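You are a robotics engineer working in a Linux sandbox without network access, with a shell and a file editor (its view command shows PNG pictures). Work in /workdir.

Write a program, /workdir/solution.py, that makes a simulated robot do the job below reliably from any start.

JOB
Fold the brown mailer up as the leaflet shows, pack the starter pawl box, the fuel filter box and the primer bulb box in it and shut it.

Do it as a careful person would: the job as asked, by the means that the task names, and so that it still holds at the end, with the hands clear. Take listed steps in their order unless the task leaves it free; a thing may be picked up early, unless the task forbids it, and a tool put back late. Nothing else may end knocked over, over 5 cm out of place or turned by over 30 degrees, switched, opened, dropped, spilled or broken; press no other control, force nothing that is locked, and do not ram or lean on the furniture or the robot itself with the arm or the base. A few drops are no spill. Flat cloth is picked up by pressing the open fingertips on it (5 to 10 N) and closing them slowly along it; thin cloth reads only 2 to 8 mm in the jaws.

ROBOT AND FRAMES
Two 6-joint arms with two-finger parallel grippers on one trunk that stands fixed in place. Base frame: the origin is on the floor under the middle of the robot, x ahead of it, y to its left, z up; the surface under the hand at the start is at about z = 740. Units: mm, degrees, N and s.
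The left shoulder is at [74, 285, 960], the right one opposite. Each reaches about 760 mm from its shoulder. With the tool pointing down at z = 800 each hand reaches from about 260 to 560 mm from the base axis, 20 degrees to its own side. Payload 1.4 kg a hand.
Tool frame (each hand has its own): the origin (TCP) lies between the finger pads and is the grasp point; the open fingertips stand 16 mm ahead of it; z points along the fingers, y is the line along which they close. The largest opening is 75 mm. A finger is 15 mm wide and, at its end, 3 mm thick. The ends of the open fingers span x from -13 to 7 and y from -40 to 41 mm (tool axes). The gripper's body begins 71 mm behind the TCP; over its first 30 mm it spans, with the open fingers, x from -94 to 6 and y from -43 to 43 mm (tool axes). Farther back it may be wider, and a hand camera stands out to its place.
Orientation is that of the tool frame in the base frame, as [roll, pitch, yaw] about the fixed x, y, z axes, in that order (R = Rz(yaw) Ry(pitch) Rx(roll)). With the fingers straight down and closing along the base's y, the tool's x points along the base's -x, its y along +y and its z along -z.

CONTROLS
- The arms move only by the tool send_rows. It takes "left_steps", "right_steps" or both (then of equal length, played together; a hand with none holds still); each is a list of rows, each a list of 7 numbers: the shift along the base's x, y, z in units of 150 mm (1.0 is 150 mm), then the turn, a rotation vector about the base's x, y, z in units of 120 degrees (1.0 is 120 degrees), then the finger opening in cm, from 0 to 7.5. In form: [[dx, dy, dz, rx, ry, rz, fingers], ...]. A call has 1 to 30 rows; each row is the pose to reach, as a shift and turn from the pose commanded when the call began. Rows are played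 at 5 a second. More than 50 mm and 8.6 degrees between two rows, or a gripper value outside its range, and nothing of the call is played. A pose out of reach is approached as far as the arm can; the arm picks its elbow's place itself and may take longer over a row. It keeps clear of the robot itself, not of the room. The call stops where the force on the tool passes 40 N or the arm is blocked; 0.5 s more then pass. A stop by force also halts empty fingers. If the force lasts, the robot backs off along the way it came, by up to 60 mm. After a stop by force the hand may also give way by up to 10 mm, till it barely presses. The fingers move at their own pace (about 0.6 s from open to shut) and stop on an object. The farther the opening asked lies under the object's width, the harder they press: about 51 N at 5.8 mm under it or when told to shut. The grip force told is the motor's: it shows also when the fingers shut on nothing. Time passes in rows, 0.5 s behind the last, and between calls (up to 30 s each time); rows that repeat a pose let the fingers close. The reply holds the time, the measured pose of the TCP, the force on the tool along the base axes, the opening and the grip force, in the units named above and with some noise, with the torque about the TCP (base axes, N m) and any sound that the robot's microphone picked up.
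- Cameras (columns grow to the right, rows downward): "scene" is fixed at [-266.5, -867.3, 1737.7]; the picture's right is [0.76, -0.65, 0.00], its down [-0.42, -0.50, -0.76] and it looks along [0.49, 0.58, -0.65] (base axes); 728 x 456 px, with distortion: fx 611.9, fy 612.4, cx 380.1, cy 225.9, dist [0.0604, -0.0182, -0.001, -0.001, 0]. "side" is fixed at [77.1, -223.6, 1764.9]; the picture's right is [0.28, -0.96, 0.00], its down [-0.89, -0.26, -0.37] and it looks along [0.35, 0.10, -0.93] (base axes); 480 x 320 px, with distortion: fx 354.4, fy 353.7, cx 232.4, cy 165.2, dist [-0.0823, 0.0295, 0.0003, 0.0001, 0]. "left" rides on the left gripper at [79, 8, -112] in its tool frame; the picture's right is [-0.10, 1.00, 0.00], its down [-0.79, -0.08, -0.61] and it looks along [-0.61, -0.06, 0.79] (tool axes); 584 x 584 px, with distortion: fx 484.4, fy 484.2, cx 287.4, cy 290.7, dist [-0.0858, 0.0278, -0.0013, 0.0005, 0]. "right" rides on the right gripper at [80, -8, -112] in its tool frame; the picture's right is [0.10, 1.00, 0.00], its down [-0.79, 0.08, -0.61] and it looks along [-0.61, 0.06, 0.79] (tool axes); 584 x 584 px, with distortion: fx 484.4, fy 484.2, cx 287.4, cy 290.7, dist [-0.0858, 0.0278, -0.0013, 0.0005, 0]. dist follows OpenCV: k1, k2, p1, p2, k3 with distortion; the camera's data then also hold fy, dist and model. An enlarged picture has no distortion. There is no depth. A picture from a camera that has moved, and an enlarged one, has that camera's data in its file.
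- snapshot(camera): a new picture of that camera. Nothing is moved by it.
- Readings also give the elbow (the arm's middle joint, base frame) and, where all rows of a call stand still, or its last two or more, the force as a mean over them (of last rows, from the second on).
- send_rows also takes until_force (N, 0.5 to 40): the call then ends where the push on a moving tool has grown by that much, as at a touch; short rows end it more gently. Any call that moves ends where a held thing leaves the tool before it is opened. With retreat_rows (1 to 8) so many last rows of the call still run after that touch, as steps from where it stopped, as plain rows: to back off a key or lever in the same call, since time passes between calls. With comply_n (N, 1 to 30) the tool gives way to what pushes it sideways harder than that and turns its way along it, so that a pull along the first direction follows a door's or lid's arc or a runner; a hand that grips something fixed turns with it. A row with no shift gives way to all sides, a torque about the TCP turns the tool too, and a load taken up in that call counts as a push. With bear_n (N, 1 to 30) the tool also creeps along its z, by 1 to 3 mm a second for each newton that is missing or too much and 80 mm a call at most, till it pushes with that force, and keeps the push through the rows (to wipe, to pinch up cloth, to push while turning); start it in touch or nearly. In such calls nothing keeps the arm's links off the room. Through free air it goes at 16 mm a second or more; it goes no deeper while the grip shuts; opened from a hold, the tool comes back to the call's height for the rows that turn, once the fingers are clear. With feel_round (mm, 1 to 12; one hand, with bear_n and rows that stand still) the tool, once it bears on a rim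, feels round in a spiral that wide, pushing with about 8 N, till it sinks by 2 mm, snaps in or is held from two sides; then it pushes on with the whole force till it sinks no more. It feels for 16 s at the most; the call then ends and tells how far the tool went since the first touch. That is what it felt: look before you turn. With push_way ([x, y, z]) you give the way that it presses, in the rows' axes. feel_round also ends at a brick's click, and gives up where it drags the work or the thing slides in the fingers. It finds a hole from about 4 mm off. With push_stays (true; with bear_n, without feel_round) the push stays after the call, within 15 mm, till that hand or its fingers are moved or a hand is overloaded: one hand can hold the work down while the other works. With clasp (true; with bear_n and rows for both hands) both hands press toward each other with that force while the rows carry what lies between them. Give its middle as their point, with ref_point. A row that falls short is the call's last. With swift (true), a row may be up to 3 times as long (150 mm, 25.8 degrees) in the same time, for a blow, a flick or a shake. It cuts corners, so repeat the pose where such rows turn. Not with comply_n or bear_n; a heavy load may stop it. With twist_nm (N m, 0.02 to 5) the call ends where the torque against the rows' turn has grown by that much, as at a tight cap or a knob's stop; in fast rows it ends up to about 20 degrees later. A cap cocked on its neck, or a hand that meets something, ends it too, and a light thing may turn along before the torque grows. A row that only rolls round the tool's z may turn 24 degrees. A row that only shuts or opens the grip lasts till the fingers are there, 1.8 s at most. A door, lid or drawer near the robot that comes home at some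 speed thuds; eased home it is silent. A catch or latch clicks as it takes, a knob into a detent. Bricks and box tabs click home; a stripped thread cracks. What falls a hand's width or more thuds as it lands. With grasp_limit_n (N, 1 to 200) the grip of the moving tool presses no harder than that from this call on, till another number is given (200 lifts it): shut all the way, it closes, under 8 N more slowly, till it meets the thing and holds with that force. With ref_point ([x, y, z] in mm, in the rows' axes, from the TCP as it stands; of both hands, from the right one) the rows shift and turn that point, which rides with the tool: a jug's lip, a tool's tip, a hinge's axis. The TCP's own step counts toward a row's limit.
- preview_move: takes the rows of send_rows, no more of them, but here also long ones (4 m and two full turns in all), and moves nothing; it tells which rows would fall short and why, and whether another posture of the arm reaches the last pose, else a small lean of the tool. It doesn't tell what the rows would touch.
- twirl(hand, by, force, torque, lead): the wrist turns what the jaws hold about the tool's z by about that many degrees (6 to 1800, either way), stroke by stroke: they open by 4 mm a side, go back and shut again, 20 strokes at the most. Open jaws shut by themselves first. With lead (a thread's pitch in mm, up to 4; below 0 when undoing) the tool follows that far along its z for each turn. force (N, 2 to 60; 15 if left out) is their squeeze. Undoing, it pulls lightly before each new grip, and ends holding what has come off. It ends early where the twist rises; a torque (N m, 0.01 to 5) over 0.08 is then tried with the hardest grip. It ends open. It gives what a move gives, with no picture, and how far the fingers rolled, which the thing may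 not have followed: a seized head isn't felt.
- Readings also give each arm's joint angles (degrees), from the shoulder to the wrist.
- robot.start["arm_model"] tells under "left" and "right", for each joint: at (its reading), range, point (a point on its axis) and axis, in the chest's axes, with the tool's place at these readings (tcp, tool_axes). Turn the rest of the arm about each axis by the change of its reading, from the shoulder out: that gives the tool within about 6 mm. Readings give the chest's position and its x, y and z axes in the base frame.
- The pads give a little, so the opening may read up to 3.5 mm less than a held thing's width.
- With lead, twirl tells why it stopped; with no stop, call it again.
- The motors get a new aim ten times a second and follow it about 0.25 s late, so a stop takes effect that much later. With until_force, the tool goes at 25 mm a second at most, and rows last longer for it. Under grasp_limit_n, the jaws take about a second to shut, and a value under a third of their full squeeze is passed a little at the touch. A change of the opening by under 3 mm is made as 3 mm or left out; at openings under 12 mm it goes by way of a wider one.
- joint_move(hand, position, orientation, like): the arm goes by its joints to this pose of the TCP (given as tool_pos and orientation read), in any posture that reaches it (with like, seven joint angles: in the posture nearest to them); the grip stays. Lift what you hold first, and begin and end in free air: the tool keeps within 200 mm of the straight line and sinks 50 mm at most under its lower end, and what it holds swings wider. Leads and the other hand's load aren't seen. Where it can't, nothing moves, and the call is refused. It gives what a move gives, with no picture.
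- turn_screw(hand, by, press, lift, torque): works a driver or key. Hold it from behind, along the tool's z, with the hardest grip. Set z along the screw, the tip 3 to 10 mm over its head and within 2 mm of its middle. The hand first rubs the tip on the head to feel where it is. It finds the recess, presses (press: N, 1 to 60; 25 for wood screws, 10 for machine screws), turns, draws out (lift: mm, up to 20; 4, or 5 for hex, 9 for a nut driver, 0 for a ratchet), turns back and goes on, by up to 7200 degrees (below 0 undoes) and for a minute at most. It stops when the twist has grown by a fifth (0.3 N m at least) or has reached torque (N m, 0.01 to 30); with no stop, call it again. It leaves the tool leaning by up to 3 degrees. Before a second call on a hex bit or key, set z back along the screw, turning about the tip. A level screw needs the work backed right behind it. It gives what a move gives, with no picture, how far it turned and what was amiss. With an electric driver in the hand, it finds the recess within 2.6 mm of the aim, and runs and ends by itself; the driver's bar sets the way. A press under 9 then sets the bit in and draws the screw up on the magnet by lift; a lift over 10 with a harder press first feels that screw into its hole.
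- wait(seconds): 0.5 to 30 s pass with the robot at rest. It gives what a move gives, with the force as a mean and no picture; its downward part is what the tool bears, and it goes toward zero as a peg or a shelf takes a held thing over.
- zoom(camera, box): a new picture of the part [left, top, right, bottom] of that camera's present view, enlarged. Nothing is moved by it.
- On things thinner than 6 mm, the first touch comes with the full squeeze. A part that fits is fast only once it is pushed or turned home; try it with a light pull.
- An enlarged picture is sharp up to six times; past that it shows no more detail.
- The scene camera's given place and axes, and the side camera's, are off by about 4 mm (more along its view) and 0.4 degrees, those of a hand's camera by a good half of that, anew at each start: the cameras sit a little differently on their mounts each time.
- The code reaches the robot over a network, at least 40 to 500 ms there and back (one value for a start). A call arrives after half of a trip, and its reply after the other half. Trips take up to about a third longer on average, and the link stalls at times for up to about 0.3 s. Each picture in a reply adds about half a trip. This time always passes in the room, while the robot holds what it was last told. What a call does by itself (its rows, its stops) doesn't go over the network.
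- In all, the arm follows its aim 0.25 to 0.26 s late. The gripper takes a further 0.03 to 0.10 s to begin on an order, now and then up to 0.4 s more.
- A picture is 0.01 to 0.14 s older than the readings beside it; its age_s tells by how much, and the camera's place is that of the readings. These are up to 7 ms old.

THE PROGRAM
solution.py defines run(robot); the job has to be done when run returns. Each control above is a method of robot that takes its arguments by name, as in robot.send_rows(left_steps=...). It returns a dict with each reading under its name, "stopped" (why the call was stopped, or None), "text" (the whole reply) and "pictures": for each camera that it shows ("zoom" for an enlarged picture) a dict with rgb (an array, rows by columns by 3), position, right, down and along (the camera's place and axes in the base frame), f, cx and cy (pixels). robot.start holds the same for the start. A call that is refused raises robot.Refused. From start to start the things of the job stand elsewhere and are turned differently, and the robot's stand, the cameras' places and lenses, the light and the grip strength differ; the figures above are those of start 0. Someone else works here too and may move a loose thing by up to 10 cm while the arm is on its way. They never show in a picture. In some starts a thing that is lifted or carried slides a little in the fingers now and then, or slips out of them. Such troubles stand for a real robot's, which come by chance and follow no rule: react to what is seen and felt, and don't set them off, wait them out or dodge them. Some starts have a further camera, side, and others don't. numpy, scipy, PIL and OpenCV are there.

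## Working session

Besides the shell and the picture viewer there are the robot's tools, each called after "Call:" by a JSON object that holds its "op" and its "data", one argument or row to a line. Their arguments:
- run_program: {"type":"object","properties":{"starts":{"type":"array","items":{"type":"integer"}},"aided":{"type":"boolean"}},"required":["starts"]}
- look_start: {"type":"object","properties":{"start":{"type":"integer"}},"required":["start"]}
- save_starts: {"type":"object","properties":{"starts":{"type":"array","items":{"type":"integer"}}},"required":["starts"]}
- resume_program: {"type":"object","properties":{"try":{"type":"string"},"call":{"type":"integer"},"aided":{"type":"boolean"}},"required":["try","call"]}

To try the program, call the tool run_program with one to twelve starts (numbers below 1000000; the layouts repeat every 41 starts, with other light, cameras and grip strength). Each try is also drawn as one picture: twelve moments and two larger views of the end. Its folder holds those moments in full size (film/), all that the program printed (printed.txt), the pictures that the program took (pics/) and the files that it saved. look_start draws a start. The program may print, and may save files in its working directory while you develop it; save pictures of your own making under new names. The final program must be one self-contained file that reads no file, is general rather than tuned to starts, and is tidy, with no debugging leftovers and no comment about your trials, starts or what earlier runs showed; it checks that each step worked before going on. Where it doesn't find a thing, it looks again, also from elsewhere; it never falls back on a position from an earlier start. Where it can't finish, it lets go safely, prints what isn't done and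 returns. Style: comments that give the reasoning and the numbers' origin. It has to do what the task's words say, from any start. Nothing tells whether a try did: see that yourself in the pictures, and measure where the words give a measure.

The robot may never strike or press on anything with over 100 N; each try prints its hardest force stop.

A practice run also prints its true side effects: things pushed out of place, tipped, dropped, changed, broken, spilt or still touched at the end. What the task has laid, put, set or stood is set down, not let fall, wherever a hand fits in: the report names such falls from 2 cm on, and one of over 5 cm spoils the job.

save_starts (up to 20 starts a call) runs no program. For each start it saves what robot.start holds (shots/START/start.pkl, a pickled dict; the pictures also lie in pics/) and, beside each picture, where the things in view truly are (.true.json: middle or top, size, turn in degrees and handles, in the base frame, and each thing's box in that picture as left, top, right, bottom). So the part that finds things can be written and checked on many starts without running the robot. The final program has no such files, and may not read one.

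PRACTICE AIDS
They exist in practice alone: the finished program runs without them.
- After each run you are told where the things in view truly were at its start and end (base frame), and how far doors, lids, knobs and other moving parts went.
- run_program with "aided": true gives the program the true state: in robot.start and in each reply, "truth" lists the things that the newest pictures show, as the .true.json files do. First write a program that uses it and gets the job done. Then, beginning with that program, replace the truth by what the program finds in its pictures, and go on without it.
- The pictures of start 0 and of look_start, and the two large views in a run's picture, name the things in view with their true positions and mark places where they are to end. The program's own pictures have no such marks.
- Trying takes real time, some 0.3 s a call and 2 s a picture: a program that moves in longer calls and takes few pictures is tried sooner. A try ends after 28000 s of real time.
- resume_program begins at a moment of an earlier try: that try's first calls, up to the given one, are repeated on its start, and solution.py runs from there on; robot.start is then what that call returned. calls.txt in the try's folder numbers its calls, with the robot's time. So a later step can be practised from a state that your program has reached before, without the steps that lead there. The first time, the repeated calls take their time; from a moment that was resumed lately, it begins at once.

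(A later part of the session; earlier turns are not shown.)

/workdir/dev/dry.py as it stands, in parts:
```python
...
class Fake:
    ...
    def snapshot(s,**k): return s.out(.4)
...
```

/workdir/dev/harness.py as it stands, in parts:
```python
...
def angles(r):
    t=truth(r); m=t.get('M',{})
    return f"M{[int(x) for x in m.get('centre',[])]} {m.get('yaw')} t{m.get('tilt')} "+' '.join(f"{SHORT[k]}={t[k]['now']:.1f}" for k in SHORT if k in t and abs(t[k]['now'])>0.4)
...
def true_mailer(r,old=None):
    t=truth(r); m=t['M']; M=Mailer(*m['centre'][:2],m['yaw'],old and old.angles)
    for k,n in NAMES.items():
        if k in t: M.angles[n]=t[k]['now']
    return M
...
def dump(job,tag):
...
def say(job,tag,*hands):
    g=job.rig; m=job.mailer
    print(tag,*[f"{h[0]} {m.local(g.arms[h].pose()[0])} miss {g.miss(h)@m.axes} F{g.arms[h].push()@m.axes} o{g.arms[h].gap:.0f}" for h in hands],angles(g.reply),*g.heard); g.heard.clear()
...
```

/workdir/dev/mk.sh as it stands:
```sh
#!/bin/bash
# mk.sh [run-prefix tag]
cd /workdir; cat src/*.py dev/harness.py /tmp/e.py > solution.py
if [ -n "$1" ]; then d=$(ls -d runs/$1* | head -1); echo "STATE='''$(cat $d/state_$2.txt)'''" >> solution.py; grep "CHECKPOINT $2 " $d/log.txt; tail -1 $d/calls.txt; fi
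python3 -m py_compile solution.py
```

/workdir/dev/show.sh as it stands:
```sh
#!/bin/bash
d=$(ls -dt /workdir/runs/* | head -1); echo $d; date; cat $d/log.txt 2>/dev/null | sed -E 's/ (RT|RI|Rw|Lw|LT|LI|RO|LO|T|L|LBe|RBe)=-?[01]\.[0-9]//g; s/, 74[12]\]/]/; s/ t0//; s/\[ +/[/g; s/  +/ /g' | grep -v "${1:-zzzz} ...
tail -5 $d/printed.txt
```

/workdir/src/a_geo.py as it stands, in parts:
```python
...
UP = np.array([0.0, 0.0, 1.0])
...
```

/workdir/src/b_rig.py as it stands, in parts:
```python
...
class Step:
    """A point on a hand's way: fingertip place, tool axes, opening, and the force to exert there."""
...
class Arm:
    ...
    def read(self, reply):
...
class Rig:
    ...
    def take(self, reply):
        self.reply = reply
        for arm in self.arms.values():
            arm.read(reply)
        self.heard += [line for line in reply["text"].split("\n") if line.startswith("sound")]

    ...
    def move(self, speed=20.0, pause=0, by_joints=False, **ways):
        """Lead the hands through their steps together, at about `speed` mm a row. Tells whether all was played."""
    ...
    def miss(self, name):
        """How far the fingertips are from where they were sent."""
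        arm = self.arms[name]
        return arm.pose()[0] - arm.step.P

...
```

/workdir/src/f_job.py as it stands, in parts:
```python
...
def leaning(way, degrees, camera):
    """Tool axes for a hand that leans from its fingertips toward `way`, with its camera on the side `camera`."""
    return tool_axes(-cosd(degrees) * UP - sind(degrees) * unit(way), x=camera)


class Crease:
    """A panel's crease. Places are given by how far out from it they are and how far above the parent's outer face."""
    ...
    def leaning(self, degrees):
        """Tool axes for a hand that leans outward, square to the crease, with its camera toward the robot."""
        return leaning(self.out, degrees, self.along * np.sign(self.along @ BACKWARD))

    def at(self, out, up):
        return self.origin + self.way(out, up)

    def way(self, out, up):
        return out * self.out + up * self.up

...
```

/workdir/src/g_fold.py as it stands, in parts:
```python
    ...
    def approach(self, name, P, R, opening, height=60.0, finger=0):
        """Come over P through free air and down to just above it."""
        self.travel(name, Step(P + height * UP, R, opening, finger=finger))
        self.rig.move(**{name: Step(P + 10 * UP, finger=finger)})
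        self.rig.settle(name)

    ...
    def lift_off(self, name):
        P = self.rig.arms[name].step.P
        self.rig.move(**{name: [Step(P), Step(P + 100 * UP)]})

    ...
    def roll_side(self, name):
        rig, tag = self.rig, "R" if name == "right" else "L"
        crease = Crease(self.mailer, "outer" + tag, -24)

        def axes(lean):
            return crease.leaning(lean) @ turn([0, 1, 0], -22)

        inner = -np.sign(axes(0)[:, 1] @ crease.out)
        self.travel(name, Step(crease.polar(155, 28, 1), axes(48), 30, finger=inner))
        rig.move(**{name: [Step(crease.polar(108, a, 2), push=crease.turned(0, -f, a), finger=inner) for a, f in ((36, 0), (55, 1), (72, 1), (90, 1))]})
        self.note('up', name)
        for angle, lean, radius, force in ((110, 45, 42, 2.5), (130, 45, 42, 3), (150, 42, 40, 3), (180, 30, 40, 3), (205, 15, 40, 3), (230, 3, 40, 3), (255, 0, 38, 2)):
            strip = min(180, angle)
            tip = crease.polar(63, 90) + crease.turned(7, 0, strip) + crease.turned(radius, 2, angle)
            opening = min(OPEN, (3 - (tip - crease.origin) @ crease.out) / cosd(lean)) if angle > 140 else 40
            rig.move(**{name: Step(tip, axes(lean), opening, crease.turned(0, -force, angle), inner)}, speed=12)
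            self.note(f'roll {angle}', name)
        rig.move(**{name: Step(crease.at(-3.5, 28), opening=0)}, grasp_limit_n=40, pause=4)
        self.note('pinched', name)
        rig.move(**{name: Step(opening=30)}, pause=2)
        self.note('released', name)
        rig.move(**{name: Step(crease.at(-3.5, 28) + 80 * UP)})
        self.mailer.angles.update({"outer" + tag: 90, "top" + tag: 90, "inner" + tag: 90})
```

Call:
{"op": "resume_program", "data": {
  "try": "057_start2",
  "call": 299,
  "aided": true
}}

```text
start 2: the program ran to its end; ended at 635 s after 18 calls; force stops 0; side effects: order front is still touched; picture: runs/060_start2/film.png
truly, at the start (base frame, mm): brown mailer middle [376.0, -56.0, 741.0], turned 164.0 degrees; starter pawl box middle [261.0, 216.0, 751.0], turned 105.0 degrees; brown mailer inside top [375.0, -60.0, 743.0], turned 164.0 degrees; fuel filter box middle [390.0, 234.0, 752.0], turned -103.0 degrees; primer bulb box middle [212.0, -384.0, 750.0], turned -133.0 degrees; brown mailer right front ear middle [285.0, 60.0, 741.0], turned to -0.0 degrees (shut 90.0, open 0.0); brown mailer back wall middle [352.0, -141.0, 741.0], turned to -0.0 degrees (shut 90.0, open 0.0); brown mailer lid middle [328.0, -224.0, 741.0], turned to -0.0 degrees (shut 90.0, open 0.0); brown mailer right back ear middle [237.0, -106.0, 741.0], turned to 0.0 degrees (shut 90.0, open 0.0); brown mailer right lid wing middle [222.0, -194.0, 741.0], turned to 0.0 degrees (shut 90.0, open 0.0); brown mailer front wall middle [400.0, 28.0, 741.0], turned to 0.0 degrees (shut 90.0, open 0.0); brown mailer right outer wall middle [251.0, -20.0, 741.0], turned to -0.0 degrees (shut 90.0, open 0.0); brown mailer tuck flap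 middle [305.0, -303.0, 741.0], turned to -0.0 degrees (shut 90.0, open 0.0); brown mailer right wall top middle [217.0, -11.0, 741.0], turned to 0.0 degrees (shut 90.0, open 0.0); brown mailer right inner wall middle [185.0, -1.0, 741.0], turned to 0.0 degrees (shut 90.0, open 0.0); brown mailer left lid wing middle [434.0, -255.0, 741.0], turned to 0.0 degrees (shut 90.0, open 0.0)
truly, at the end (base frame, mm): brown mailer middle [395.0, 0.0, 742.0], turned -90.0 degrees; starter pawl box middle [308.0, 466.0, 751.0], turned 105.0 degrees; brown mailer inside top [399.0, 0.0, 743.0], turned -90.0 degrees; fuel filter box middle [418.0, 472.0, 752.0], turned -103.0 degrees; primer bulb box middle [212.0, -384.0, 750.0], turned -133.0 degrees; brown mailer left front ear middle [364.0, 97.0, 772.0], turned to 86.3 degrees (shut 90.0, open 0.0); brown mailer right inner wall middle [395.0, -107.0, 806.0], turned to 63.6 degrees (shut 90.0, open 0.0); brown mailer right wall top middle [395.0, -137.0, 794.0], turned to 49.1 degrees (shut 90.0, open 0.0); brown mailer right front ear middle [363.0, -96.0, 772.0], turned to 86.7 degrees (shut 90.0, open 0.0); brown mailer front wall middle [339.0, 0.0, 773.0], turned to 90.0 degrees (shut 90.0, open 0.0); brown mailer right outer wall middle [395.0, -118.0, 766.0], turned to 51.3 degrees (shut 90.0, open 0.0); brown mailer left outer wall middle [396.0, 130.0, 742.0], turned to 0.0 degrees (shut 90.0, open 0.0); brown mailer right back ear middle [433.0, -100.0, 776.0], turned to 78.2 degrees (shut 90.0, open 0.0); brown mailer left back ear middle [434.0, 100.0, 776.0], turned to 78.2 degrees (shut 90.0, open 0.0); brown mailer right lid wing middle [476.0, -111.0, 857.0], turned to 1.1 degrees (shut 90.0, open 0.0);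 brown mailer left wall top middle [396.0, 165.0, 742.0], turned to 0.1 degrees (shut 90.0, open 0.0)
truly, parts that move: brown mailer right front ear turns from 90 (shut) to 0 (open) degrees: -0 at the start, -0 to 89.5 on the way, 86.7 at the end; brown mailer back wall turns from 90 (shut) to 0 (open) degrees: -0 at the start, -0 to 83.5 on the way, 82.1 at the end; brown mailer lid turns from 90 (shut) to 0 (open) degrees: -0 at the start, -1.7 to -0 on the way, -1.7 at the end; brown mailer right back ear turns from 90 (shut) to 0 (open) degrees: 0 at the start, 0 to 78.2 on the way, 78.2 at the end; brown mailer right lid wing turns from 90 (shut) to 0 (open) degrees: 0 at the start, 0 to 1.1 on the way, 1.1 at the end; brown mailer front wall turns from 90 (shut) to 0 (open) degrees: 0 at the start, 0 to 90 on the way, 90 at the end; brown mailer right outer wall turns from 90 (shut) to 0 (open) degrees: -0 at the start, -0 to 90 on the way, 51.3 at the end; brown mailer tuck flap turns from 90 (shut) to 0 (open) degrees: -0 at the start, -1 to -0 on the way, -1 at the end
```

```bash
cd /workdir && dev/show.sh
```

```text
/workdir/runs/060_start2
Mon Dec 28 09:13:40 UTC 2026
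travel right 0.0 2 [122.4 14.2]
down r [95.5 -15.1 14.3] miss [0.7 -1.1 0.3] F[-0.2 0.3 -0.5] o36 M[397, 6] -90.0 F=83.8 B=83.5 RO=89.8 RT=69.8 RI=108.4 RFe=89.5 LBe=78.5
pinch 5 9.2 r [94.8 -16.4 11.9] miss [0. -2.4 -2.1] F[0. 0. 0.] o9 M[398, 4] -90.0 F=83.8 B=83.5 RO=90.0 RT=69.4 RI=110.6 RFe=89.5 LBe=78.4
open r [94.9 -16.3 11.8] miss [0.1 -2.3 -2.2] F[0. 0. 0.] o18 M[397, 0] -90.0 F=83.8 B=83.3 RO=89.3 RT=70.2 RI=101.1 RFe=89.4 LBe=78.4
pinch 15 22.4 r [94.8 -16.4 11.8] miss [0. -2.4 -2.2] F[0. 0. 0.] o9 M[398, 4] -90.0 F=83.8 B=83.0 RO=90.0 RT=69.6 RI=110.5 RFe=89.5 LBe=78.3
open r [94.9 -16.3 11.8] miss [0.1 -2.3 -2.2] F[0. 0. 0.] o18 M[397, 1] -90.0 F=83.8 B=82.8 RO=89.3 RT=69.6 RI=101.9 RFe=89.4 LBe=78.3
pinch 58 57.7 r [94.9 -16.3 11.7] miss [0.1 -2.3 -2.3] F[0. 0. 0.] o8 M[398, 5] -90.0 F=83.8 B=82.5 RO=90.0 RT=69.4 RI=110.6 RFe=89.5 LBe=78.2
open r [95. -16.3 11.7] miss [0.2 -2.3 -2.3] F[0. 0. 0.] o18 M[397, 1] -90.0 F=83.8 B=82.3 RO=89.3 RT=70.9 RI=100.6 RFe=89.4 LBe=78.2
travel left 0.0 1 [124.4 13.6]
pinched l [-67. -59.2 31.1] miss [-2. 1.3 -0.9] F[0.1 -0. -0.2] o2 M[395, 1] -89.0 F=89.2 B=82.2 RO=89.3 RT=71.5 RI=100.1 RFe=89.5 LBe=78.2
holding l [-67.4 -56.5 31.1] miss [-2.4 0. -0.9] F[-0. -0.3 -9.1] o2 M[396, 1] -90.0 F=89.7 B=82.2 RO=89.3 RT=71.6 RI=100.0 RFe=89.5 LBe=78.2
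push 3 0 r [111. -19.3 10.2] miss [0.7 -5.3 -3.8] F[2.6 0.4 0.7] o40 M[395, 0] -90.0 F=89.9 B=82.1 RO=89.6 RT=70.3 RI=104.9 RFe=89.5 LBe=78.2
push 5 3 r [110.7 -20. 9.6] miss [0.4 -6. -4.4] F[4.9 -0.3 0.7] o40 M[395, 0] -90.0 F=90.0 B=82.1 RO=89.6 RT=70.0 RI=105.6 RFe=89.5 LBe=78.2
push 7 5 r [110.5 -20.1 9.8] miss [0.2 -6.1 -4.2] F[7. -0.5 0.1] o41 M[395, 0] -90.0 F=90.0 B=82.1 RO=89.7 RT=69.7 RI=106.3 RFe=89.5 LBe=78.2
end r [97. -15.5 88.2] miss [2.2 -1.5 -1.8] F[0.3 -0.1 1.2] o40 M[395, 0] -90.0 F=90.0 RO=51.3 RT=49.1 RI=63.6 RFe=86.7 LBe=78.2
CHECKPOINT x clock 635.1 calls 18
```

```bash
cd /workdir && python3 - <<'E'
s=open('src/g_fold.py').read()
a=s.index("        rig.move(**{name: Step(crease.at(-3.5, 28), opening=0)}"); b=s.index("        self.mailer.angles.update({\"outer\" + tag: 90")
s=s[:a]+'''        rig.move(**{name: Step(crease.at(-6, 32), opening=21)}, pause=1)
        self.note('near', name)
        rig.move(**{name: Step(crease.at(-4, 14), opening=0, push=-6 * UP)}, grasp_limit_n=20, speed=4, pause=1)
        self.note('pinched', name)
        rig.move(**{name: [Step(crease.at(-4, 22)), Step(opening=24)]}, pause=2)
        self.note('released', name)
        rig.move(**{name: Step(crease.at(-3.5, 28) + 80 * UP)})
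'''+s[b:]
open('src/g_fold.py','w').write(s)
s=open('src/b_rig.py').read()
s=s.replace('''if line.startswith("sound")]''','''if line and not line.startswith(("left", "right", "chest", "clock", "taken"))]''')
open('src/b_rig.py','w').write(s)
E
cat > /tmp/e.py <<'E'
def experiment(robot,j,g,m):
    j.roll_side('right'); robot.snapshot(camera='right'); say(j,'end')
    dump(j,'sideR')
E
dev/mk.sh 056 lid; python3 dev/dry.py 056
```

```text
CHECKPOINT lid clock 521.2 calls 16
284 559.5 s wait
travel right -2.0 2 [42.7 17. ]
end M[397, 6, 741] -90.0 t0 RO=89.8 RT=69.5 RI=108.9 RFe=89.5 LFe=86.7 LBe=78.5 Rw=1.1
CHECKPOINT sideR clock 584.5000000000001 calls 15

calls 15 time 25
```

Call:
{"op": "resume_program", "data": {
  "try": "056_start2",
  "call": 266,
  "aided": true
}}

```text
start 2: the program ran to its end; ended at 549 s after 15 calls; force stops 0; side effects: order lid is still touched; order flap is still touched; picture: runs/061_start2/film.png
truly, at the start (base frame, mm): brown mailer middle [376.0, -56.0, 741.0], turned 164.0 degrees; starter pawl box middle [261.0, 216.0, 751.0], turned 105.0 degrees; brown mailer inside top [375.0, -60.0, 743.0], turned 164.0 degrees; fuel filter box middle [390.0, 234.0, 752.0], turned -103.0 degrees; primer bulb box middle [212.0, -384.0, 750.0], turned -133.0 degrees; brown mailer right front ear middle [285.0, 60.0, 741.0], turned to -0.0 degrees (shut 90.0, open 0.0); brown mailer back wall middle [352.0, -141.0, 741.0], turned to -0.0 degrees (shut 90.0, open 0.0); brown mailer lid middle [328.0, -224.0, 741.0], turned to -0.0 degrees (shut 90.0, open 0.0); brown mailer right back ear middle [237.0, -106.0, 741.0], turned to 0.0 degrees (shut 90.0, open 0.0); brown mailer right lid wing middle [222.0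, -194.0, 741.0], turned to 0.0 degrees (shut 90.0, open 0.0); brown mailer front wall middle [400.0, 28.0, 741.0], turned to 0.0 degrees (shut 90.0, open 0.0); brown mailer right outer wall middle [251.0, -20.0, 741.0], turned to -0.0 degrees (shut 90.0, open 0.0); brown mailer tuck flap middle [305.0, -303.0, 741.0], turned to -0.0 degrees (shut 90.0, open 0.0); brown mailer right wall top middle [217.0, -11.0, 741.0], turned to 0.0 degrees (shut 90.0, open 0.0); brown mailer right inner wall middle [185.0, -1.0, 741.0], turned to 0.0 degrees (shut 90.0, open 0.0); brown mailer left lid wing middle [434.0, -255.0, 741.0], turned to 0.0 degrees (shut 90.0, open 0.0)
truly, at the end (base frame, mm): brown mailer middle [396.0, 6.0, 742.0], turned -90.0 degrees; starter pawl box middle [308.0, 466.0, 751.0], turned 105.0 degrees; brown mailer inside top [400.0, 6.0, 743.0], turned -90.0 degrees; fuel filter box middle [418.0, 472.0, 752.0], turned -103.0 degrees; primer bulb box middle [212.0, -384.0, 750.0], turned -133.0 degrees; brown mailer left lid wing middle [466.0, 116.0, 859.0], turned to 0.1 degrees (shut 90.0, open 0.0); brown mailer right inner wall middle [395.0, -104.0, 813.0], turned to 46.2 degrees (shut 90.0, open 0.0); brown mailer right wall top middle [395.0, -131.0, 794.0], turned to 51.4 degrees (shut 90.0, open 0.0); brown mailer right front ear middle [360.0, -92.0, 774.0], turned to 82.7 degrees (shut 90.0, open 0.0); brown mailer lid middle [465.0, 6.0, 859.0], turned to 1.0 degrees (shut 90.0, open 0.0); brown mailer tuck flap middle [475.0, 6.0, 941.0], turned to -1.0 degrees (shut 90.0, open 0.0); brown mailer right lid wing middle [465.0, -104.0, 859.0], turned to 1.1 degrees (shut 90.0, open 0.0); brown mailer right outer wall middle [395.0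, -112.0, 766.0], turned to 50.8 degrees (shut 90.0, open 0.0); brown mailer right back ear middle [431.0, -93.0, 774.0], turned to 81.0 degrees (shut 90.0, open 0.0); brown mailer left back ear middle [432.0, 106.0, 774.0], turned to 78.5 degrees (shut 90.0, open 0.0); brown mailer front wall middle [336.0, 6.0, 773.0], turned to 83.9 degrees (shut 90.0, open 0.0)
truly, parts that move: brown mailer right front ear turns from 90 (shut) to 0 (open) degrees: -0 at the start, -0 to 91.5 on the way, 82.7 at the end; brown mailer back wall turns from 90 (shut) to 0 (open) degrees: -0 at the start, -0 to 83.2 on the way, 83.2 at the end; brown mailer lid turns from 90 (shut) to 0 (open) degrees: -0 at the start, -3.2 to 1 on the way, 1 at the end; brown mailer right back ear turns from 90 (shut) to 0 (open) degrees: 0 at the start, 0 to 91.5 on the way, 81 at the end; brown mailer right lid wing turns from 90 (shut) to 0 (open) degrees: 0 at the start, 0 to 1.1 on the way, 1.1 at the end; brown mailer front wall turns from 90 (shut) to 0 (open) degrees: 0 at the start, 0 to 90.5 on the way, 83.9 at the end; brown mailer right outer wall turns from 90 (shut) to 0 (open) degrees: -0 at the start, -0 to 90.5 on the way, 50.8 at the end; brown mailer tuck flap turns from 90 (shut) to 0 (open) degrees: -0 at the start, -1.3 to -0 on the way, -1 at the end
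```

```bash
cd /workdir && dev/show.sh
```

```text
/workdir/runs/061_start2
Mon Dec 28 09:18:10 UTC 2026
travel right -2.0 2 [42.7 17. ]
up r [110.3 -26.6 98.8] miss [-0. -2.6 0.4] F[-2.3 1.1 -1.3] o30 M[397, 6] -90.0 B=83.2 RO=87.5 RT=4.2 RI=3.3 RFe=89.0 RBe=89.0 LBe=78.5
roll 110 r [95.7 -28. 97.6] miss [-1.9 -4. 0.5] F[-3. 0.8 -2.6] o40 M[397, 6] -90.0 F=82.9 RO=90.4 RT=12.1 RI=10.3 RFe=90.1 RBe=90.1 LBe=78.5
roll 130 r [81.2 -28.3 88.4] miss [-1.3 -4.3 -0.7] F[-2.5 0.8 -2.3] o40 M[396, 7] -90.0 F=82.9 RO=90.4 RT=28.7 RI=13.6 RFe=90.1 RBe=90.1 LBe=78.5
roll 150 r [77. -27.9 73. ] miss [-3. -3.9 2.5] F[-2.5 1.7 -3.9] o58 M[396, 7] -90.0 F=82.9 RO=90.5 RT=46.4 RI=13.3 RFe=91.5 RBe=91.5 LBe=78.5
roll 180 r [76.7 -27.5 49.7] miss [0.4 -3.5 -2.4] F[0.3 0.1 -3. ] o58 M[396, 7] -90.0 F=83.0 RO=88.9 RT=84.1 RI=13.7 RFe=89.3 RBe=89.3 LBe=78.5
roll 205 r [82.6 -28. 39.4] miss [4.9 -4. -3.7] F[1.1 0.2 -1.4] o48 M[396, 7] -90.0 F=83.5 RO=88.9 RT=88.1 RI=40.3 RFe=89.3 RBe=89.3 LBe=78.5
roll 230 r [89.8 -28.4 31.3] miss [7.2 -4.4 -2.9] F[1.4 -0.3 0.2] o38 M[396, 7] -90.0 F=83.8 RO=88.7 RT=89.4 RI=65.5 RFe=89.3 RBe=89.3 LBe=78.5
roll 255 r [90.3 -26.4 29.2] miss [-0.1 -2.4 0.9] F[2. -0. 1.2] o24 M[397, 6] -90.0 F=83.9 RO=89.0 RT=89.6 RI=74.4 RFe=89.4 RBe=89.4 LBe=78.5
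near r [90.7 -24.5 29.8] miss [-1.6 -0.5 -2.2] F[0.4 0.2 -0. ] o21 M[397, 6] -90.0 F=83.9 RO=89.0 RT=89.4 RI=74.6 RFe=89.3 RBe=89.3 LBe=78.5
pinched r [88.3 -25.3 30. ] miss [-6. -1.3 16. ] F[-1.1 4.1 -16.7] o18 M[397, 6] -90.0 F=83.9 RO=90.1 RT=81.7 RI=84.5 RFe=89.7 RBe=89.7 LBe=78.5
released r [90.4 -25.7 29. ] miss [-3.9 -1.7 7. ] F[-0. 0.4 -0.3] o24 M[397, 6] -90.0 F=83.9 RO=88.7 RT=81.3 RI=81.1 RFe=89.3 RBe=89.3 LBe=78.5
end M[395, 6] -90.0 F=83.9 RO=50.8 RT=51.4 RI=46.2 RFe=82.8 RBe=81.0 LBe=78.5
CHECKPOINT sideR clock 548.4 calls 15
```

```bash
cd /workdir && python3 - <<'E'
s=open('src/g_fold.py').read()
a=s.index("        rig.move(**{name: Step(crease.at(-6, 32), opening=21)}"); b=s.index("        self.mailer.angles.update({\"outer\" + tag: 90")
s=s[:a]+s[b:]
open('src/g_fold.py','w').write(s)
E
cat > /tmp/e.py <<'E'
def experiment(robot,j,g,m):
    j.roll_side('right'); dump(j,'near')
    name='right'; c=Crease(m,'outerR',-24)
    def t(tag): say(j,tag+f' G{g.reply["right_grip_force"]}',name)
    g.move(right=Step(c.at(-4,30),opening=0),grasp_limit_n=45,pause=5); t('pinched')
    dump(j,'pinched')
    g.move(right=Step(opening=0),grasp_limit_n=6,pause=3); t('light')
    for f in (5,10,15,20):
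        g.move(right=Step(c.at(-4,28),push=-f*UP),speed=8,pause=1); t(f'down {f}')
    robot.snapshot(camera='right')
    g.move(right=[Step(c.at(-4,24)),Step(opening=24)],pause=2); t('released')
    dump(j,'sideR')
E
dev/mk.sh 056 lid; python3 dev/dry.py 056
```

```text
CHECKPOINT lid clock 521.2 calls 16
284 559.5 s wait
travel right -2.0 2 [42.7 17. ]
CHECKPOINT near clock 576.9000000000002 calls 10
CHECKPOINT pinched clock 578.9000000000002 calls 11
CHECKPOINT sideR clock 588.5000000000001 calls 18

calls 18 time 29
```

Call:
{"op": "resume_program", "data": {
  "try": "056_start2",
  "call": 266,
  "aided": true
}}

```text
start 2: the program ran to its end; ended at 553 s after 18 calls; force stops 0; side effects: order lid is still touched; order flap is still touched; order right inner is still touched; picture: runs/062_start2/film.png
truly, at the start (base frame, mm): brown mailer middle [376.0, -56.0, 741.0], turned 164.0 degrees; starter pawl box middle [261.0, 216.0, 751.0], turned 105.0 degrees; brown mailer inside top [375.0, -60.0, 743.0], turned 164.0 degrees; fuel filter box middle [390.0, 234.0, 752.0], turned -103.0 degrees; primer bulb box middle [212.0, -384.0, 750.0], turned -133.0 degrees; brown mailer right front ear middle [285.0, 60.0, 741.0], turned to -0.0 degrees (shut 90.0, open 0.0); brown mailer back wall middle [352.0, -141.0, 741.0], turned to -0.0 degrees (shut 90.0, open 0.0); brown mailer lid middle [328.0, -224.0, 741.0], turned to -0.0 degrees (shut 90.0, open 0.0); brown mailer right back ear middle [237.0, -106.0, 741.0], turned to 0.0 degrees (shut 90.0, open 0.0); brown mailer right lid wing middle [222.0, -194.0, 741.0], turned to 0.0 degrees (shut 90.0, open 0.0); brown mailer front wall middle [400.0, 28.0, 741.0],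 turned to 0.0 degrees (shut 90.0, open 0.0); brown mailer right outer wall middle [251.0, -20.0, 741.0], turned to -0.0 degrees (shut 90.0, open 0.0); brown mailer tuck flap middle [305.0, -303.0, 741.0], turned to -0.0 degrees (shut 90.0, open 0.0); brown mailer right wall top middle [217.0, -11.0, 741.0], turned to 0.0 degrees (shut 90.0, open 0.0); brown mailer right inner wall middle [185.0, -1.0, 741.0], turned to 0.0 degrees (shut 90.0, open 0.0); brown mailer left lid wing middle [434.0, -255.0, 741.0], turned to 0.0 degrees (shut 90.0, open 0.0)
truly, at the end (base frame, mm): brown mailer middle [397.0, 6.0, 741.0], turned -90.0 degrees; starter pawl box middle [308.0, 466.0, 751.0], turned 105.0 degrees; brown mailer inside top [401.0, 6.0, 743.0], turned -90.0 degrees; fuel filter box middle [418.0, 472.0, 752.0], turned -103.0 degrees; primer bulb box middle [212.0, -384.0, 750.0], turned -133.0 degrees; brown mailer right front ear middle [362.0, -89.0, 774.0], turned to 89.3 degrees (shut 90.0, open 0.0); brown mailer right inner wall middle [397.0, -78.0, 778.0], turned to 95.9 degrees (shut 90.0, open 0.0); brown mailer right outer wall middle [397.0, -93.0, 773.0], turned to 88.8 degrees (shut 90.0, open 0.0); brown mailer right wall top middle [397.0, -90.0, 806.0], turned to 68.1 degrees (shut 90.0, open 0.0); brown mailer left lid wing middle [465.0, 117.0, 859.0], turned to 0.1 degrees (shut 90.0, open 0.0); brown mailer right back ear middle [432.0, -89.0, 774.0], turned to 89.3 degrees (shut 90.0, open 0.0); brown mailer lid middle [466.0, 7.0, 859.0], turned to 0.3 degrees (shut 90.0, open 0.0); brown mailer tuck flap middle [475.0, 7.0, 941.0], turned to -1.0 degrees (shut 90.0, open 0.0); brown mailer front wall middle [337.0, 6.0, 773.0],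 turned to 83.8 degrees (shut 90.0, open 0.0); brown mailer right lid wing middle [466.0, -104.0, 859.0], turned to 1.1 degrees (shut 90.0, open 0.0); brown mailer back wall middle [457.0, 7.0, 773.0], turned to 83.7 degrees (shut 90.0, open 0.0)
truly, parts that move: brown mailer right front ear turns from 90 (shut) to 0 (open) degrees: -0 at the start, -0 to 90.1 on the way, 89.3 at the end; brown mailer back wall turns from 90 (shut) to 0 (open) degrees: -0 at the start, -0 to 83.7 on the way, 83.7 at the end; brown mailer lid turns from 90 (shut) to 0 (open) degrees: -0 at the start, -0 to 1 on the way, 0.3 at the end; brown mailer right back ear turns from 90 (shut) to 0 (open) degrees: 0 at the start, 0 to 90.1 on the way, 89.3 at the end; brown mailer right lid wing turns from 90 (shut) to 0 (open) degrees: 0 at the start, 0 to 1.1 on the way, 1.1 at the end; brown mailer front wall turns from 90 (shut) to 0 (open) degrees: 0 at the start, 0 to 84.3 on the way, 83.8 at the end; brown mailer right outer wall turns from 90 (shut) to 0 (open) degrees: -0 at the start, -0 to 90.4 on the way, 88.8 at the end; brown mailer tuck flap turns from 90 (shut) to 0 (open) degrees: -0 at the start, -1 to -0 on the way, -1 at the end
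```

```bash
cd /workdir && dev/show.sh
```

```text
/workdir/runs/062_start2
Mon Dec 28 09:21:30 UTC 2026
travel right -2.0 2 [42.7 17. ]
up r [110. -25.6 99.4] miss [-0.3 -1.6 1. ] F[-2. 0.7 -1.4] o30 M[397, 6] -90.0 B=83.2 RO=87.6 RT=4.3 RI=3.4 RFe=89.1 RBe=89.1 LBe=78.5
roll 110 r [95.4 -27.1 98. ] miss [-2.1 -3.1 1. ] F[-2.5 0.7 -2.1] o40 M[397, 6] -90.0 F=82.9 RO=90.4 RT=12.1 RI=10.3 RFe=90.1 RBe=90.1 LBe=78.5
roll 130 r [80.4 -26.7 89.6] miss [-2.1 -2.7 0.4] F[-2.7 0.9 -2.6] o40 M[396, 6] -90.0 F=82.9 RO=90.4 RT=28.6 RI=13.7 RFe=90.1 RBe=90.1 LBe=78.5
roll 150 r [77.2 -27. 73. ] miss [-2.8 -3. 2.5] F[-3.3 2.1 -5. ] o58 M[396, 7] -90.0 F=82.9 RO=90.4 RT=46.4 RI=13.3 RFe=90.0 RBe=90.0 LBe=78.5
roll 180 r [76.8 -26.5 49.6] miss [0.5 -2.5 -2.5] F[0.6 -0.3 -2. ] o58 M[396, 7] -90.0 F=83.0 RO=89.0 RT=84.1 RI=14.0 RFe=89.3 RBe=89.3 LBe=78.5
roll 205 r [82.2 -26.4 40.2] miss [4.5 -2.4 -2.9] F[1.1 -0.1 -1.6] o48 M[396, 7] -90.0 F=83.5 RO=88.9 RT=88.0 RI=38.7 RFe=89.3 RBe=89.3 LBe=78.5
roll 230 r [89.5 -27.1 31.9] miss [6.8 -3.1 -2.2] F[1.7 -0.6 0.1] o37 M[396, 7] -90.0 F=83.8 RO=88.8 RT=89.2 RI=64.8 RFe=89.3 RBe=89.3 LBe=78.5
roll 255 r [89.4 -25.5 29.4] miss [-1. -1.5 1.1] F[2.1 -0.2 1.2] o24 M[397, 6] -90.0 F=83.9 RO=89.0 RT=89.6 RI=73.1 RFe=89.4 RBe=89.4 LBe=78.5
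CHECKPOINT near clock 540.1 calls 10
pinched G41.9 r [92.2 -26.8 31. ] miss [-2.1 -2.8 1. ] F[0. 0.1 -0.4] o9 M[397, 6] -90.0 F=83.8 RO=90.0 RT=69.2 RI=110.8 RFe=89.5 RBe=89.5 LBe=78.5
CHECKPOINT pinched clock 542.3 calls 11
light G41.8 r [92.8 -26.4 30.8] miss [-1.5 -2.4 0.8] F[0. 0.1 -0.3] o9 M[397, 6] -90.0 F=83.8 RO=90.0 RT=69.2 RI=110.8 RFe=89.5 RBe=89.5 LBe=78.5
down 5 G42.3 r [92.5 -26. 31.1] miss [-1.8 -2. 3.1] F[-0.4 1.6 -7.8] o9 M[397, 6] -90.0 F=83.8 RO=90.0 RT=69.2 RI=110.9 RFe=89.5 RBe=89.5 LBe=78.5
down 10 G41.4 r [90.9 -25.5 31.7] miss [-3.4 -1.5 3.7] F[-0.2 1.7 -13. ] o9 M[397, 6] -90.0 F=83.8 RO=90.0 RT=69.2 RI=110.9 RFe=89.5 RBe=89.5 LBe=78.5
down 15 G42.2 r [90.4 -24.9 31.6] miss [-3.9 -0.9 3.6] F[-0.1 1.4 -17.8] o9 M[397, 6] -90.0 F=83.8 RO=90.0 RT=69.2 RI=110.8 RFe=89.5 RBe=89.5 LBe=78.5
down 20 G42.1 r [91.1 -26.8 30.9] miss [-3.2 -2.8 2.9] F[-0. 1.2 -22.7] o9 M[397, 6] -90.0 F=83.8 RO=90.0 RT=69.2 RI=110.8 RFe=89.5 RBe=89.5 LBe=78.5
released G0.1 r [89.6 -21.6 30.2] miss [-4.7 2.4 6.2] F[-0.3 0.8 -3.2] o24 M[397, 6] -90.0 F=83.8 B=83.7 RO=88.8 RT=68.1 RI=95.9 RFe=89.3 RBe=89.3
CHECKPOINT sideR clock 552.9 calls 18
```

```bash
cd /workdir && cat > /tmp/e.py <<'E'
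def experiment(robot,j,g,m):
    name='right'; c=Crease(m,'outerR',-24)
    def t(tag): say(j,tag+f' G{g.reply["right_grip_force"]}',name)
    g.move(right=Step(opening=15),pause=2); t('open')
    g.move(right=Step(opening=0),grasp_limit_n=5,pause=5); t('light')
    for f in (6,12,18,24):
        g.move(right=Step(c.at(-4,28),push=-f*UP),speed=8,pause=1); t(f'down {f}')
        if g.miss(name)[2]<-6: break
    robot.snapshot(camera='right')
    g.move(right=[Step(c.at(-4,20)),Step(opening=24)],pause=2); t('released')
    dump(j,'sideR')
E
dev/mk.sh 062 pinched; python3 dev/dry.py 062
```

```text
CHECKPOINT pinched clock 542.3 calls 11
284 552.9 s send_rows
CHECKPOINT sideR clock 560.4999999999999 calls 6

calls 6 time 8
```

Call:
{"op": "resume_program", "data": {
  "try": "062_start2",
  "call": 277,
  "aided": true
}}

```text
start 2: the program ran to its end; ended at 555 s after 8 calls; force stops 0; side effects: order lid is still touched; order flap is still touched; picture: runs/063_start2/film.png
truly, at the start (base frame, mm): brown mailer middle [376.0, -56.0, 741.0], turned 164.0 degrees; starter pawl box middle [261.0, 216.0, 751.0], turned 105.0 degrees; brown mailer inside top [375.0, -60.0, 743.0], turned 164.0 degrees; fuel filter box middle [390.0, 234.0, 752.0], turned -103.0 degrees; primer bulb box middle [212.0, -384.0, 750.0], turned -133.0 degrees; brown mailer right front ear middle [285.0, 60.0, 741.0], turned to -0.0 degrees (shut 90.0, open 0.0); brown mailer back wall middle [352.0, -141.0, 741.0], turned to -0.0 degrees (shut 90.0, open 0.0); brown mailer lid middle [328.0, -224.0, 741.0], turned to -0.0 degrees (shut 90.0, open 0.0); brown mailer right back ear middle [237.0, -106.0, 741.0], turned to 0.0 degrees (shut 90.0,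 open 0.0); brown mailer right lid wing middle [222.0, -194.0, 741.0], turned to 0.0 degrees (shut 90.0, open 0.0); brown mailer front wall middle [400.0, 28.0, 741.0], turned to 0.0 degrees (shut 90.0, open 0.0); brown mailer right outer wall middle [251.0, -20.0, 741.0], turned to -0.0 degrees (shut 90.0, open 0.0); brown mailer tuck flap middle [305.0, -303.0, 741.0], turned to -0.0 degrees (shut 90.0, open 0.0); brown mailer right wall top middle [217.0, -11.0, 741.0], turned to 0.0 degrees (shut 90.0, open 0.0); brown mailer right inner wall middle [185.0, -1.0, 741.0], turned to 0.0 degrees (shut 90.0, open 0.0); brown mailer left lid wing middle [434.0, -255.0, 741.0], turned to 0.0 degrees (shut 90.0, open 0.0)
truly, at the end (base frame, mm): brown mailer middle [393.0, 4.0, 742.0], turned -90.0 degrees; starter pawl box middle [308.0, 466.0, 751.0], turned 105.0 degrees; brown mailer inside top [397.0, 4.0, 743.0], turned -90.0 degrees; fuel filter box middle [418.0, 472.0, 752.0], turned -103.0 degrees; primer bulb box middle [212.0, -384.0, 750.0], turned -133.0 degrees; brown mailer right front ear middle [358.0, -91.0, 775.0], turned to 89.7 degrees (shut 90.0, open 0.0); brown mailer right outer wall middle [393.0, -94.0, 773.0], turned to 89.7 degrees (shut 90.0, open 0.0); brown mailer right inner wall middle [393.0, -87.0, 775.0], turned to 104.5 degrees (shut 90.0, open 0.0); brown mailer left lid wing middle [464.0, 115.0, 859.0], turned to 0.1 degrees (shut 90.0, open 0.0); brown mailer right wall top middle [393.0, -91.0, 805.0], turned to 74.6 degrees (shut 90.0, open 0.0); brown mailer right back ear middle [429.0, -91.0, 774.0], turned to 89.5 degrees (shut 90.0, open 0.0); brown mailer lid middle [463.0, 4.0, 859.0], turned to 0.5 degrees (shut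 90.0, open 0.0); brown mailer tuck flap middle [473.0, 4.0, 941.0], turned to -1.0 degrees (shut 90.0, open 0.0); brown mailer front wall middle [333.0, 4.0, 772.0], turned to 82.5 degrees (shut 90.0, open 0.0); brown mailer left back ear middle [429.0, 104.0, 774.0], turned to 78.4 degrees (shut 90.0, open 0.0); brown mailer back wall middle [454.0, 4.0, 773.0], turned to 83.2 degrees (shut 90.0, open 0.0)
truly, parts that move: brown mailer right front ear turns from 90 (shut) to 0 (open) degrees: -0 at the start, -0 to 90.1 on the way, 89.7 at the end; brown mailer back wall turns from 90 (shut) to 0 (open) degrees: -0 at the start, -0 to 83.2 on the way, 83.2 at the end; brown mailer lid turns from 90 (shut) to 0 (open) degrees: -0 at the start, -0 to 1 on the way, 0.5 at the end; brown mailer right back ear turns from 90 (shut) to 0 (open) degrees: 0 at the start, 0 to 90.1 on the way, 89.5 at the end; brown mailer right lid wing turns from 90 (shut) to 0 (open) degrees: 0 at the start, 0 to 1.1 on the way, 1.1 at the end; brown mailer front wall turns from 90 (shut) to 0 (open) degrees: 0 at the start, 0 to 84.3 on the way, 82.5 at the end; brown mailer right outer wall turns from 90 (shut) to 0 (open) degrees: -0 at the start, -0 to 90.4 on the way, 89.7 at the end; brown mailer tuck flap turns from 90 (shut) to 0 (open) degrees: -0 at the start, -1 to -0 on the way, -1 at the end
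```

```bash
cd /workdir && dev/show.sh
```

```text
/workdir/runs/063_start2
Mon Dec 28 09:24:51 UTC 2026
open G0.8 r [92.4 -26.2 30.5] miss [-1.9 -2.2 0.5] F[0.1 0. 0. ] o15 M[397, 6] -90.0 F=83.8 RO=89.5 RT=71.0 RI=102.9 RFe=89.4 RBe=89.4 LBe=78.5
light G4.6 r [92.3 -26.1 30.5] miss [-2. -2.1 0.5] F[0.1 0. 0.1] o12 M[397, 6] -90.0 F=83.8 RO=89.5 RT=70.8 RI=103.8 RFe=89.4 RBe=89.4 LBe=78.5
down 6 G4.7 r [91.2 -25.7 29.2] miss [-3.1 -1.7 1.2] F[-0.1 0.9 -7. ] o13 M[397, 6] -90.0 F=83.8 RO=89.5 RT=70.8 RI=103.9 RFe=89.4 RBe=89.4 LBe=78.5
down 12 G7.8 r [90.1 -26. 24.2] miss [-4.2 -2. -3.8] F[1. -0.5 -8.8] o13 M[397, 6] -90.0 F=83.8 RO=89.5 RT=70.8 RI=104.0 RFe=89.4 RBe=89.4 LBe=78.5
down 18 G27.1 r [93.5 -39.2 5.8] miss [-0.8 -15.2 -22.2] F[2.3 -2.8 -5. ] o9 M[393, 4] -90.0 F=82.4 B=83.2 RO=89.7 RT=75.3 RI=104.9 RFe=89.5 RBe=89.5 LBe=78.4
released G0.1 r [99.4 -36.2 6.2] miss [5.1 -12.2 -13.8] F[0.2 -0.1 1.2] o24 M[393, 4] -90.0 F=82.5 B=83.2 RO=89.7 RT=74.6 RI=104.5 RFe=89.7 RBe=89.5 LBe=78.4
CHECKPOINT sideR clock 555.0 calls 8
```

```bash
cd /workdir && cat > /tmp/e.py <<'E'
def experiment(robot,j,g,m):
    name='right'; s=1
    g.move(right=[Step(m.at(94,-30,20)),Step(m.at(94,-30,100))]); j.mailer=m=true_mailer(g.reply,m); say(j,'out')
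    R=leaning(m.way(0,-1),12,m.way(s,0)); P=m.at(s*92,-10,67)
    j.approach(name,P,R,24,40); say(j,'over',name)
    for f in (4,8,12,16,20,25):
        g.move(right=Step(P,push=-f*UP),speed=10,pause=1); say(j,f'press {f}',name)
    j.lift_off(name); say(j,'end')
    dump(j,'sideR')
E
dev/mk.sh 063 sideR; python3 dev/dry.py 063
```

```text
CHECKPOINT sideR clock 555.0 calls 8
285 555.0 s send_rows
out M[393, 4, 742] -90.0 t0 F=82.5 B=83.2 L=0.5 T=-1.0 RO=89.7 RT=74.6 RI=104.5 RFe=89.7 RBe=89.5 LBe=78.4
travel right 0.0 1 [34.7 36.8]
end M[393, 4, 742] -90.0 t0 F=82.5 B=83.2 L=0.5 T=-1.0 RO=89.7 RT=74.6 RI=104.5 RFe=89.7 RBe=89.5 LBe=78.4
CHECKPOINT sideR clock 578.2000000000002 calls 15

calls 15 time 23
```

Call:
{"op": "resume_program", "data": {
  "try": "063_start2",
  "call": 285,
  "aided": true
}}

```text
start 2: the program ran to its end; ended at 576 s after 11 calls; force stops 0; side effects: order lid is still touched; order flap is still touched; picture: runs/064_start2/film.png
truly, at the start (base frame, mm): brown mailer middle [376.0, -56.0, 741.0], turned 164.0 degrees; starter pawl box middle [261.0, 216.0, 751.0], turned 105.0 degrees; brown mailer inside top [375.0, -60.0, 743.0], turned 164.0 degrees; fuel filter box middle [390.0, 234.0, 752.0], turned -103.0 degrees; primer bulb box middle [212.0, -384.0, 750.0], turned -133.0 degrees; brown mailer right front ear middle [285.0, 60.0, 741.0], turned to -0.0 degrees (shut 90.0, open 0.0); brown mailer back wall middle [352.0, -141.0, 741.0], turned to -0.0 degrees (shut 90.0, open 0.0); brown mailer lid middle [328.0, -224.0, 741.0], turned to -0.0 degrees (shut 90.0, open 0.0); brown mailer right back ear middle [237.0, -106.0, 741.0], turned to 0.0 degrees (shut 90.0, open 0.0); brown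 mailer right lid wing middle [222.0, -194.0, 741.0], turned to 0.0 degrees (shut 90.0, open 0.0); brown mailer front wall middle [400.0, 28.0, 741.0], turned to 0.0 degrees (shut 90.0, open 0.0); brown mailer right outer wall middle [251.0, -20.0, 741.0], turned to -0.0 degrees (shut 90.0, open 0.0); brown mailer tuck flap middle [305.0, -303.0, 741.0], turned to -0.0 degrees (shut 90.0, open 0.0); brown mailer right wall top middle [217.0, -11.0, 741.0], turned to 0.0 degrees (shut 90.0, open 0.0); brown mailer right inner wall middle [185.0, -1.0, 741.0], turned to 0.0 degrees (shut 90.0, open 0.0); brown mailer left lid wing middle [434.0, -255.0, 741.0], turned to 0.0 degrees (shut 90.0, open 0.0)
truly, at the end (base frame, mm): brown mailer middle [393.0, 4.0, 743.0], turned -90.0 degrees; starter pawl box middle [308.0, 466.0, 751.0], turned 105.0 degrees; brown mailer inside top [398.0, 4.0, 744.0], turned -90.0 degrees; fuel filter box middle [418.0, 472.0, 752.0], turned -103.0 degrees; primer bulb box middle [212.0, -384.0, 750.0], turned -133.0 degrees; brown mailer left lid wing middle [461.0, 115.0, 859.0], turned to 0.1 degrees (shut 90.0, open 0.0); brown mailer lid middle [461.0, 4.0, 859.0], turned to -2.2 degrees (shut 90.0, open 0.0); brown mailer tuck flap middle [472.0, 4.0, 941.0], turned to -1.0 degrees (shut 90.0, open 0.0); brown mailer right lid wing middle [461.0, -106.0, 859.0], turned to 1.1 degrees (shut 90.0, open 0.0); brown mailer right wall top middle [395.0, -91.0, 806.0], turned to 89.6 degrees (shut 90.0, open 0.0); brown mailer left back ear middle [428.0, 104.0, 773.0], turned to 78.4 degrees (shut 90.0, open 0.0); brown mailer right inner wall middle [394.0, -87.0, 775.0], turned to 89.8 degrees (shut 90.0, open 0.0); brown mailer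 back wall middle [452.0, 4.0, 773.0], turned to 86.8 degrees (shut 90.0, open 0.0); brown mailer right front ear middle [362.0, -91.0, 775.0], turned to 89.5 degrees (shut 90.0, open 0.0); brown mailer right outer wall middle [394.0, -94.0, 775.0], turned to 89.5 degrees (shut 90.0, open 0.0); brown mailer right back ear middle [427.0, -91.0, 774.0], turned to 89.5 degrees (shut 90.0, open 0.0)
truly, parts that move: brown mailer right front ear turns from 90 (shut) to 0 (open) degrees: -0 at the start, -0 to 89.7 on the way, 89.5 at the end; brown mailer back wall turns from 90 (shut) to 0 (open) degrees: -0 at the start, -0 to 86.8 on the way, 86.8 at the end; brown mailer lid turns from 90 (shut) to 0 (open) degrees: -0 at the start, -2.2 to 0.5 on the way, -2.2 at the end; brown mailer right back ear turns from 90 (shut) to 0 (open) degrees: 0 at the start, 0 to 89.5 on the way, 89.5 at the end; brown mailer right lid wing turns from 90 (shut) to 0 (open) degrees: 0 at the start, 0 to 1.1 on the way, 1.1 at the end; brown mailer front wall turns from 90 (shut) to 0 (open) degrees: 0 at the start, 0 to 87.9 on the way, 87.9 at the end; brown mailer right outer wall turns from 90 (shut) to 0 (open) degrees: -0 at the start, -0 to 90 on the way, 89.5 at the end; brown mailer tuck flap turns from 90 (shut) to 0 (open) degrees: -0 at the start, -1 to -0 on the way, -1 at the end
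```

```bash
cd /workdir && dev/show.sh
```

```text
/workdir/runs/064_start2
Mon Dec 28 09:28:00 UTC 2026
out M[393, 4] -90.0 F=82.6 B=83.2 RO=89.7 RT=74.6 RI=104.5 RFe=89.7 LBe=78.4
travel right 0.0 1 [34.7 36.8]
over r [91.7 -9.9 77.7] miss [-0.3 0.1 0.7] F[-0. 0.2 -0.5] o24 M[393, 4] -90.0 F=82.7 B=83.2 RO=89.7 RT=74.6 RI=104.5 RFe=89.6 LBe=78.4
press 4 r [92.7 -13.7 70.5] miss [0.7 -3.7 3.5] F[-0.1 1.1 -5.3] o24 M[393, 4] -90.0 F=82.9 B=83.2 RO=89.6 RT=78.6 RI=100.6 RFe=89.5 LBe=78.4
press 8 r [91.4 -13.3 71. ] miss [-0.6 -3.3 4. ] F[-0. 1. -9.5] o24 M[393, 4] -90.0 F=83.2 B=83.9 RO=89.6 RT=80.4 RI=98.8 RFe=89.7 LBe=78.4 heard: click, click
press 12 r [91. -13. 70.6] miss [-1. -3. 3.6] F[-0.1 0.9 -13.5] o24 M[393, 4] -90.0 F=87.9 B=85.1 RO=89.9 RT=87.0 RI=93.4 RFe=89.5 LBe=78.4
press 16 r [90.2 -12.5 70.7] miss [-1.8 -2.5 3.7] F[-0.2 1.1 -18.1] o23 M[393, 4] -90.0 F=87.9 B=85.3 L=-2.0 RO=89.8 RT=89.8 RI=90.6 RFe=89.5 LBe=78.4
press 20 r [90.8 -12.7 70.6] miss [-1.2 -2.7 3.6] F[-0.3 0.8 -22. ] o23 M[393, 4] -90.0 F=87.9 B=85.4 L=-2.1 RO=89.8 RT=89.9 RI=90.6 RFe=89.5 LBe=78.4
press 25 r [92.6 -13.7 66.8] miss [0.6 -3.7 -0.2] F[-0.2 0.2 -26.5] o23 M[393, 4] -90.0 F=87.9 B=85.4 L=-2.1 RO=89.8 RT=90.0 RI=90.5 RFe=89.5 LBe=78.4
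end M[393, 4, 743] -90.0 t1 B=86.8 L=-2.2 RO=89.5 RT=89.6 RI=89.8 RFe=89.5 LFe=86.6 LBe=78.4
CHECKPOINT sideR clock 575.6 calls 11
```

```bash
cd /workdir && sed -i 's/if line and not line.startswith(("left", "right", "chest", "clock", "taken"))\]/if line.startswith("heard")]/' src/b_rig.py && cat > /tmp/e.py <<'E'
def experiment(robot,j,g,m):
    name='right'; c=Crease(m,'outerR',-24)
    def t(tag): say(j,tag+f' G{g.reply["right_grip_force"]} o{g.arms[name].gap}',name)
    g.move(right=Step(c.at(-8,17),opening=26),speed=8); t('low')
    g.move(right=Step(c.at(-4,17),opening=0),grasp_limit_n=17,pause=5); t('pinched')
    for f in (10,15,20,25):
        g.move(right=Step(c.at(-4,15),push=-f*UP),speed=8,pause=1); t(f'down {f}')
        if g.miss(name)[2]<-6: break
    g.move(right=[Step(c.at(-4,14)),Step(opening=24)],pause=2); t('released')
    g.move(right=Step(c.at(-4,100))); t('end')
    dump(j,'sideR')
E
dev/mk.sh 062 near; python3 dev/dry.py 062
```

```text
CHECKPOINT near clock 540.1 calls 10
284 552.9 s send_rows
CHECKPOINT sideR clock 562.0999999999998 calls 6

calls 6 time 9
```

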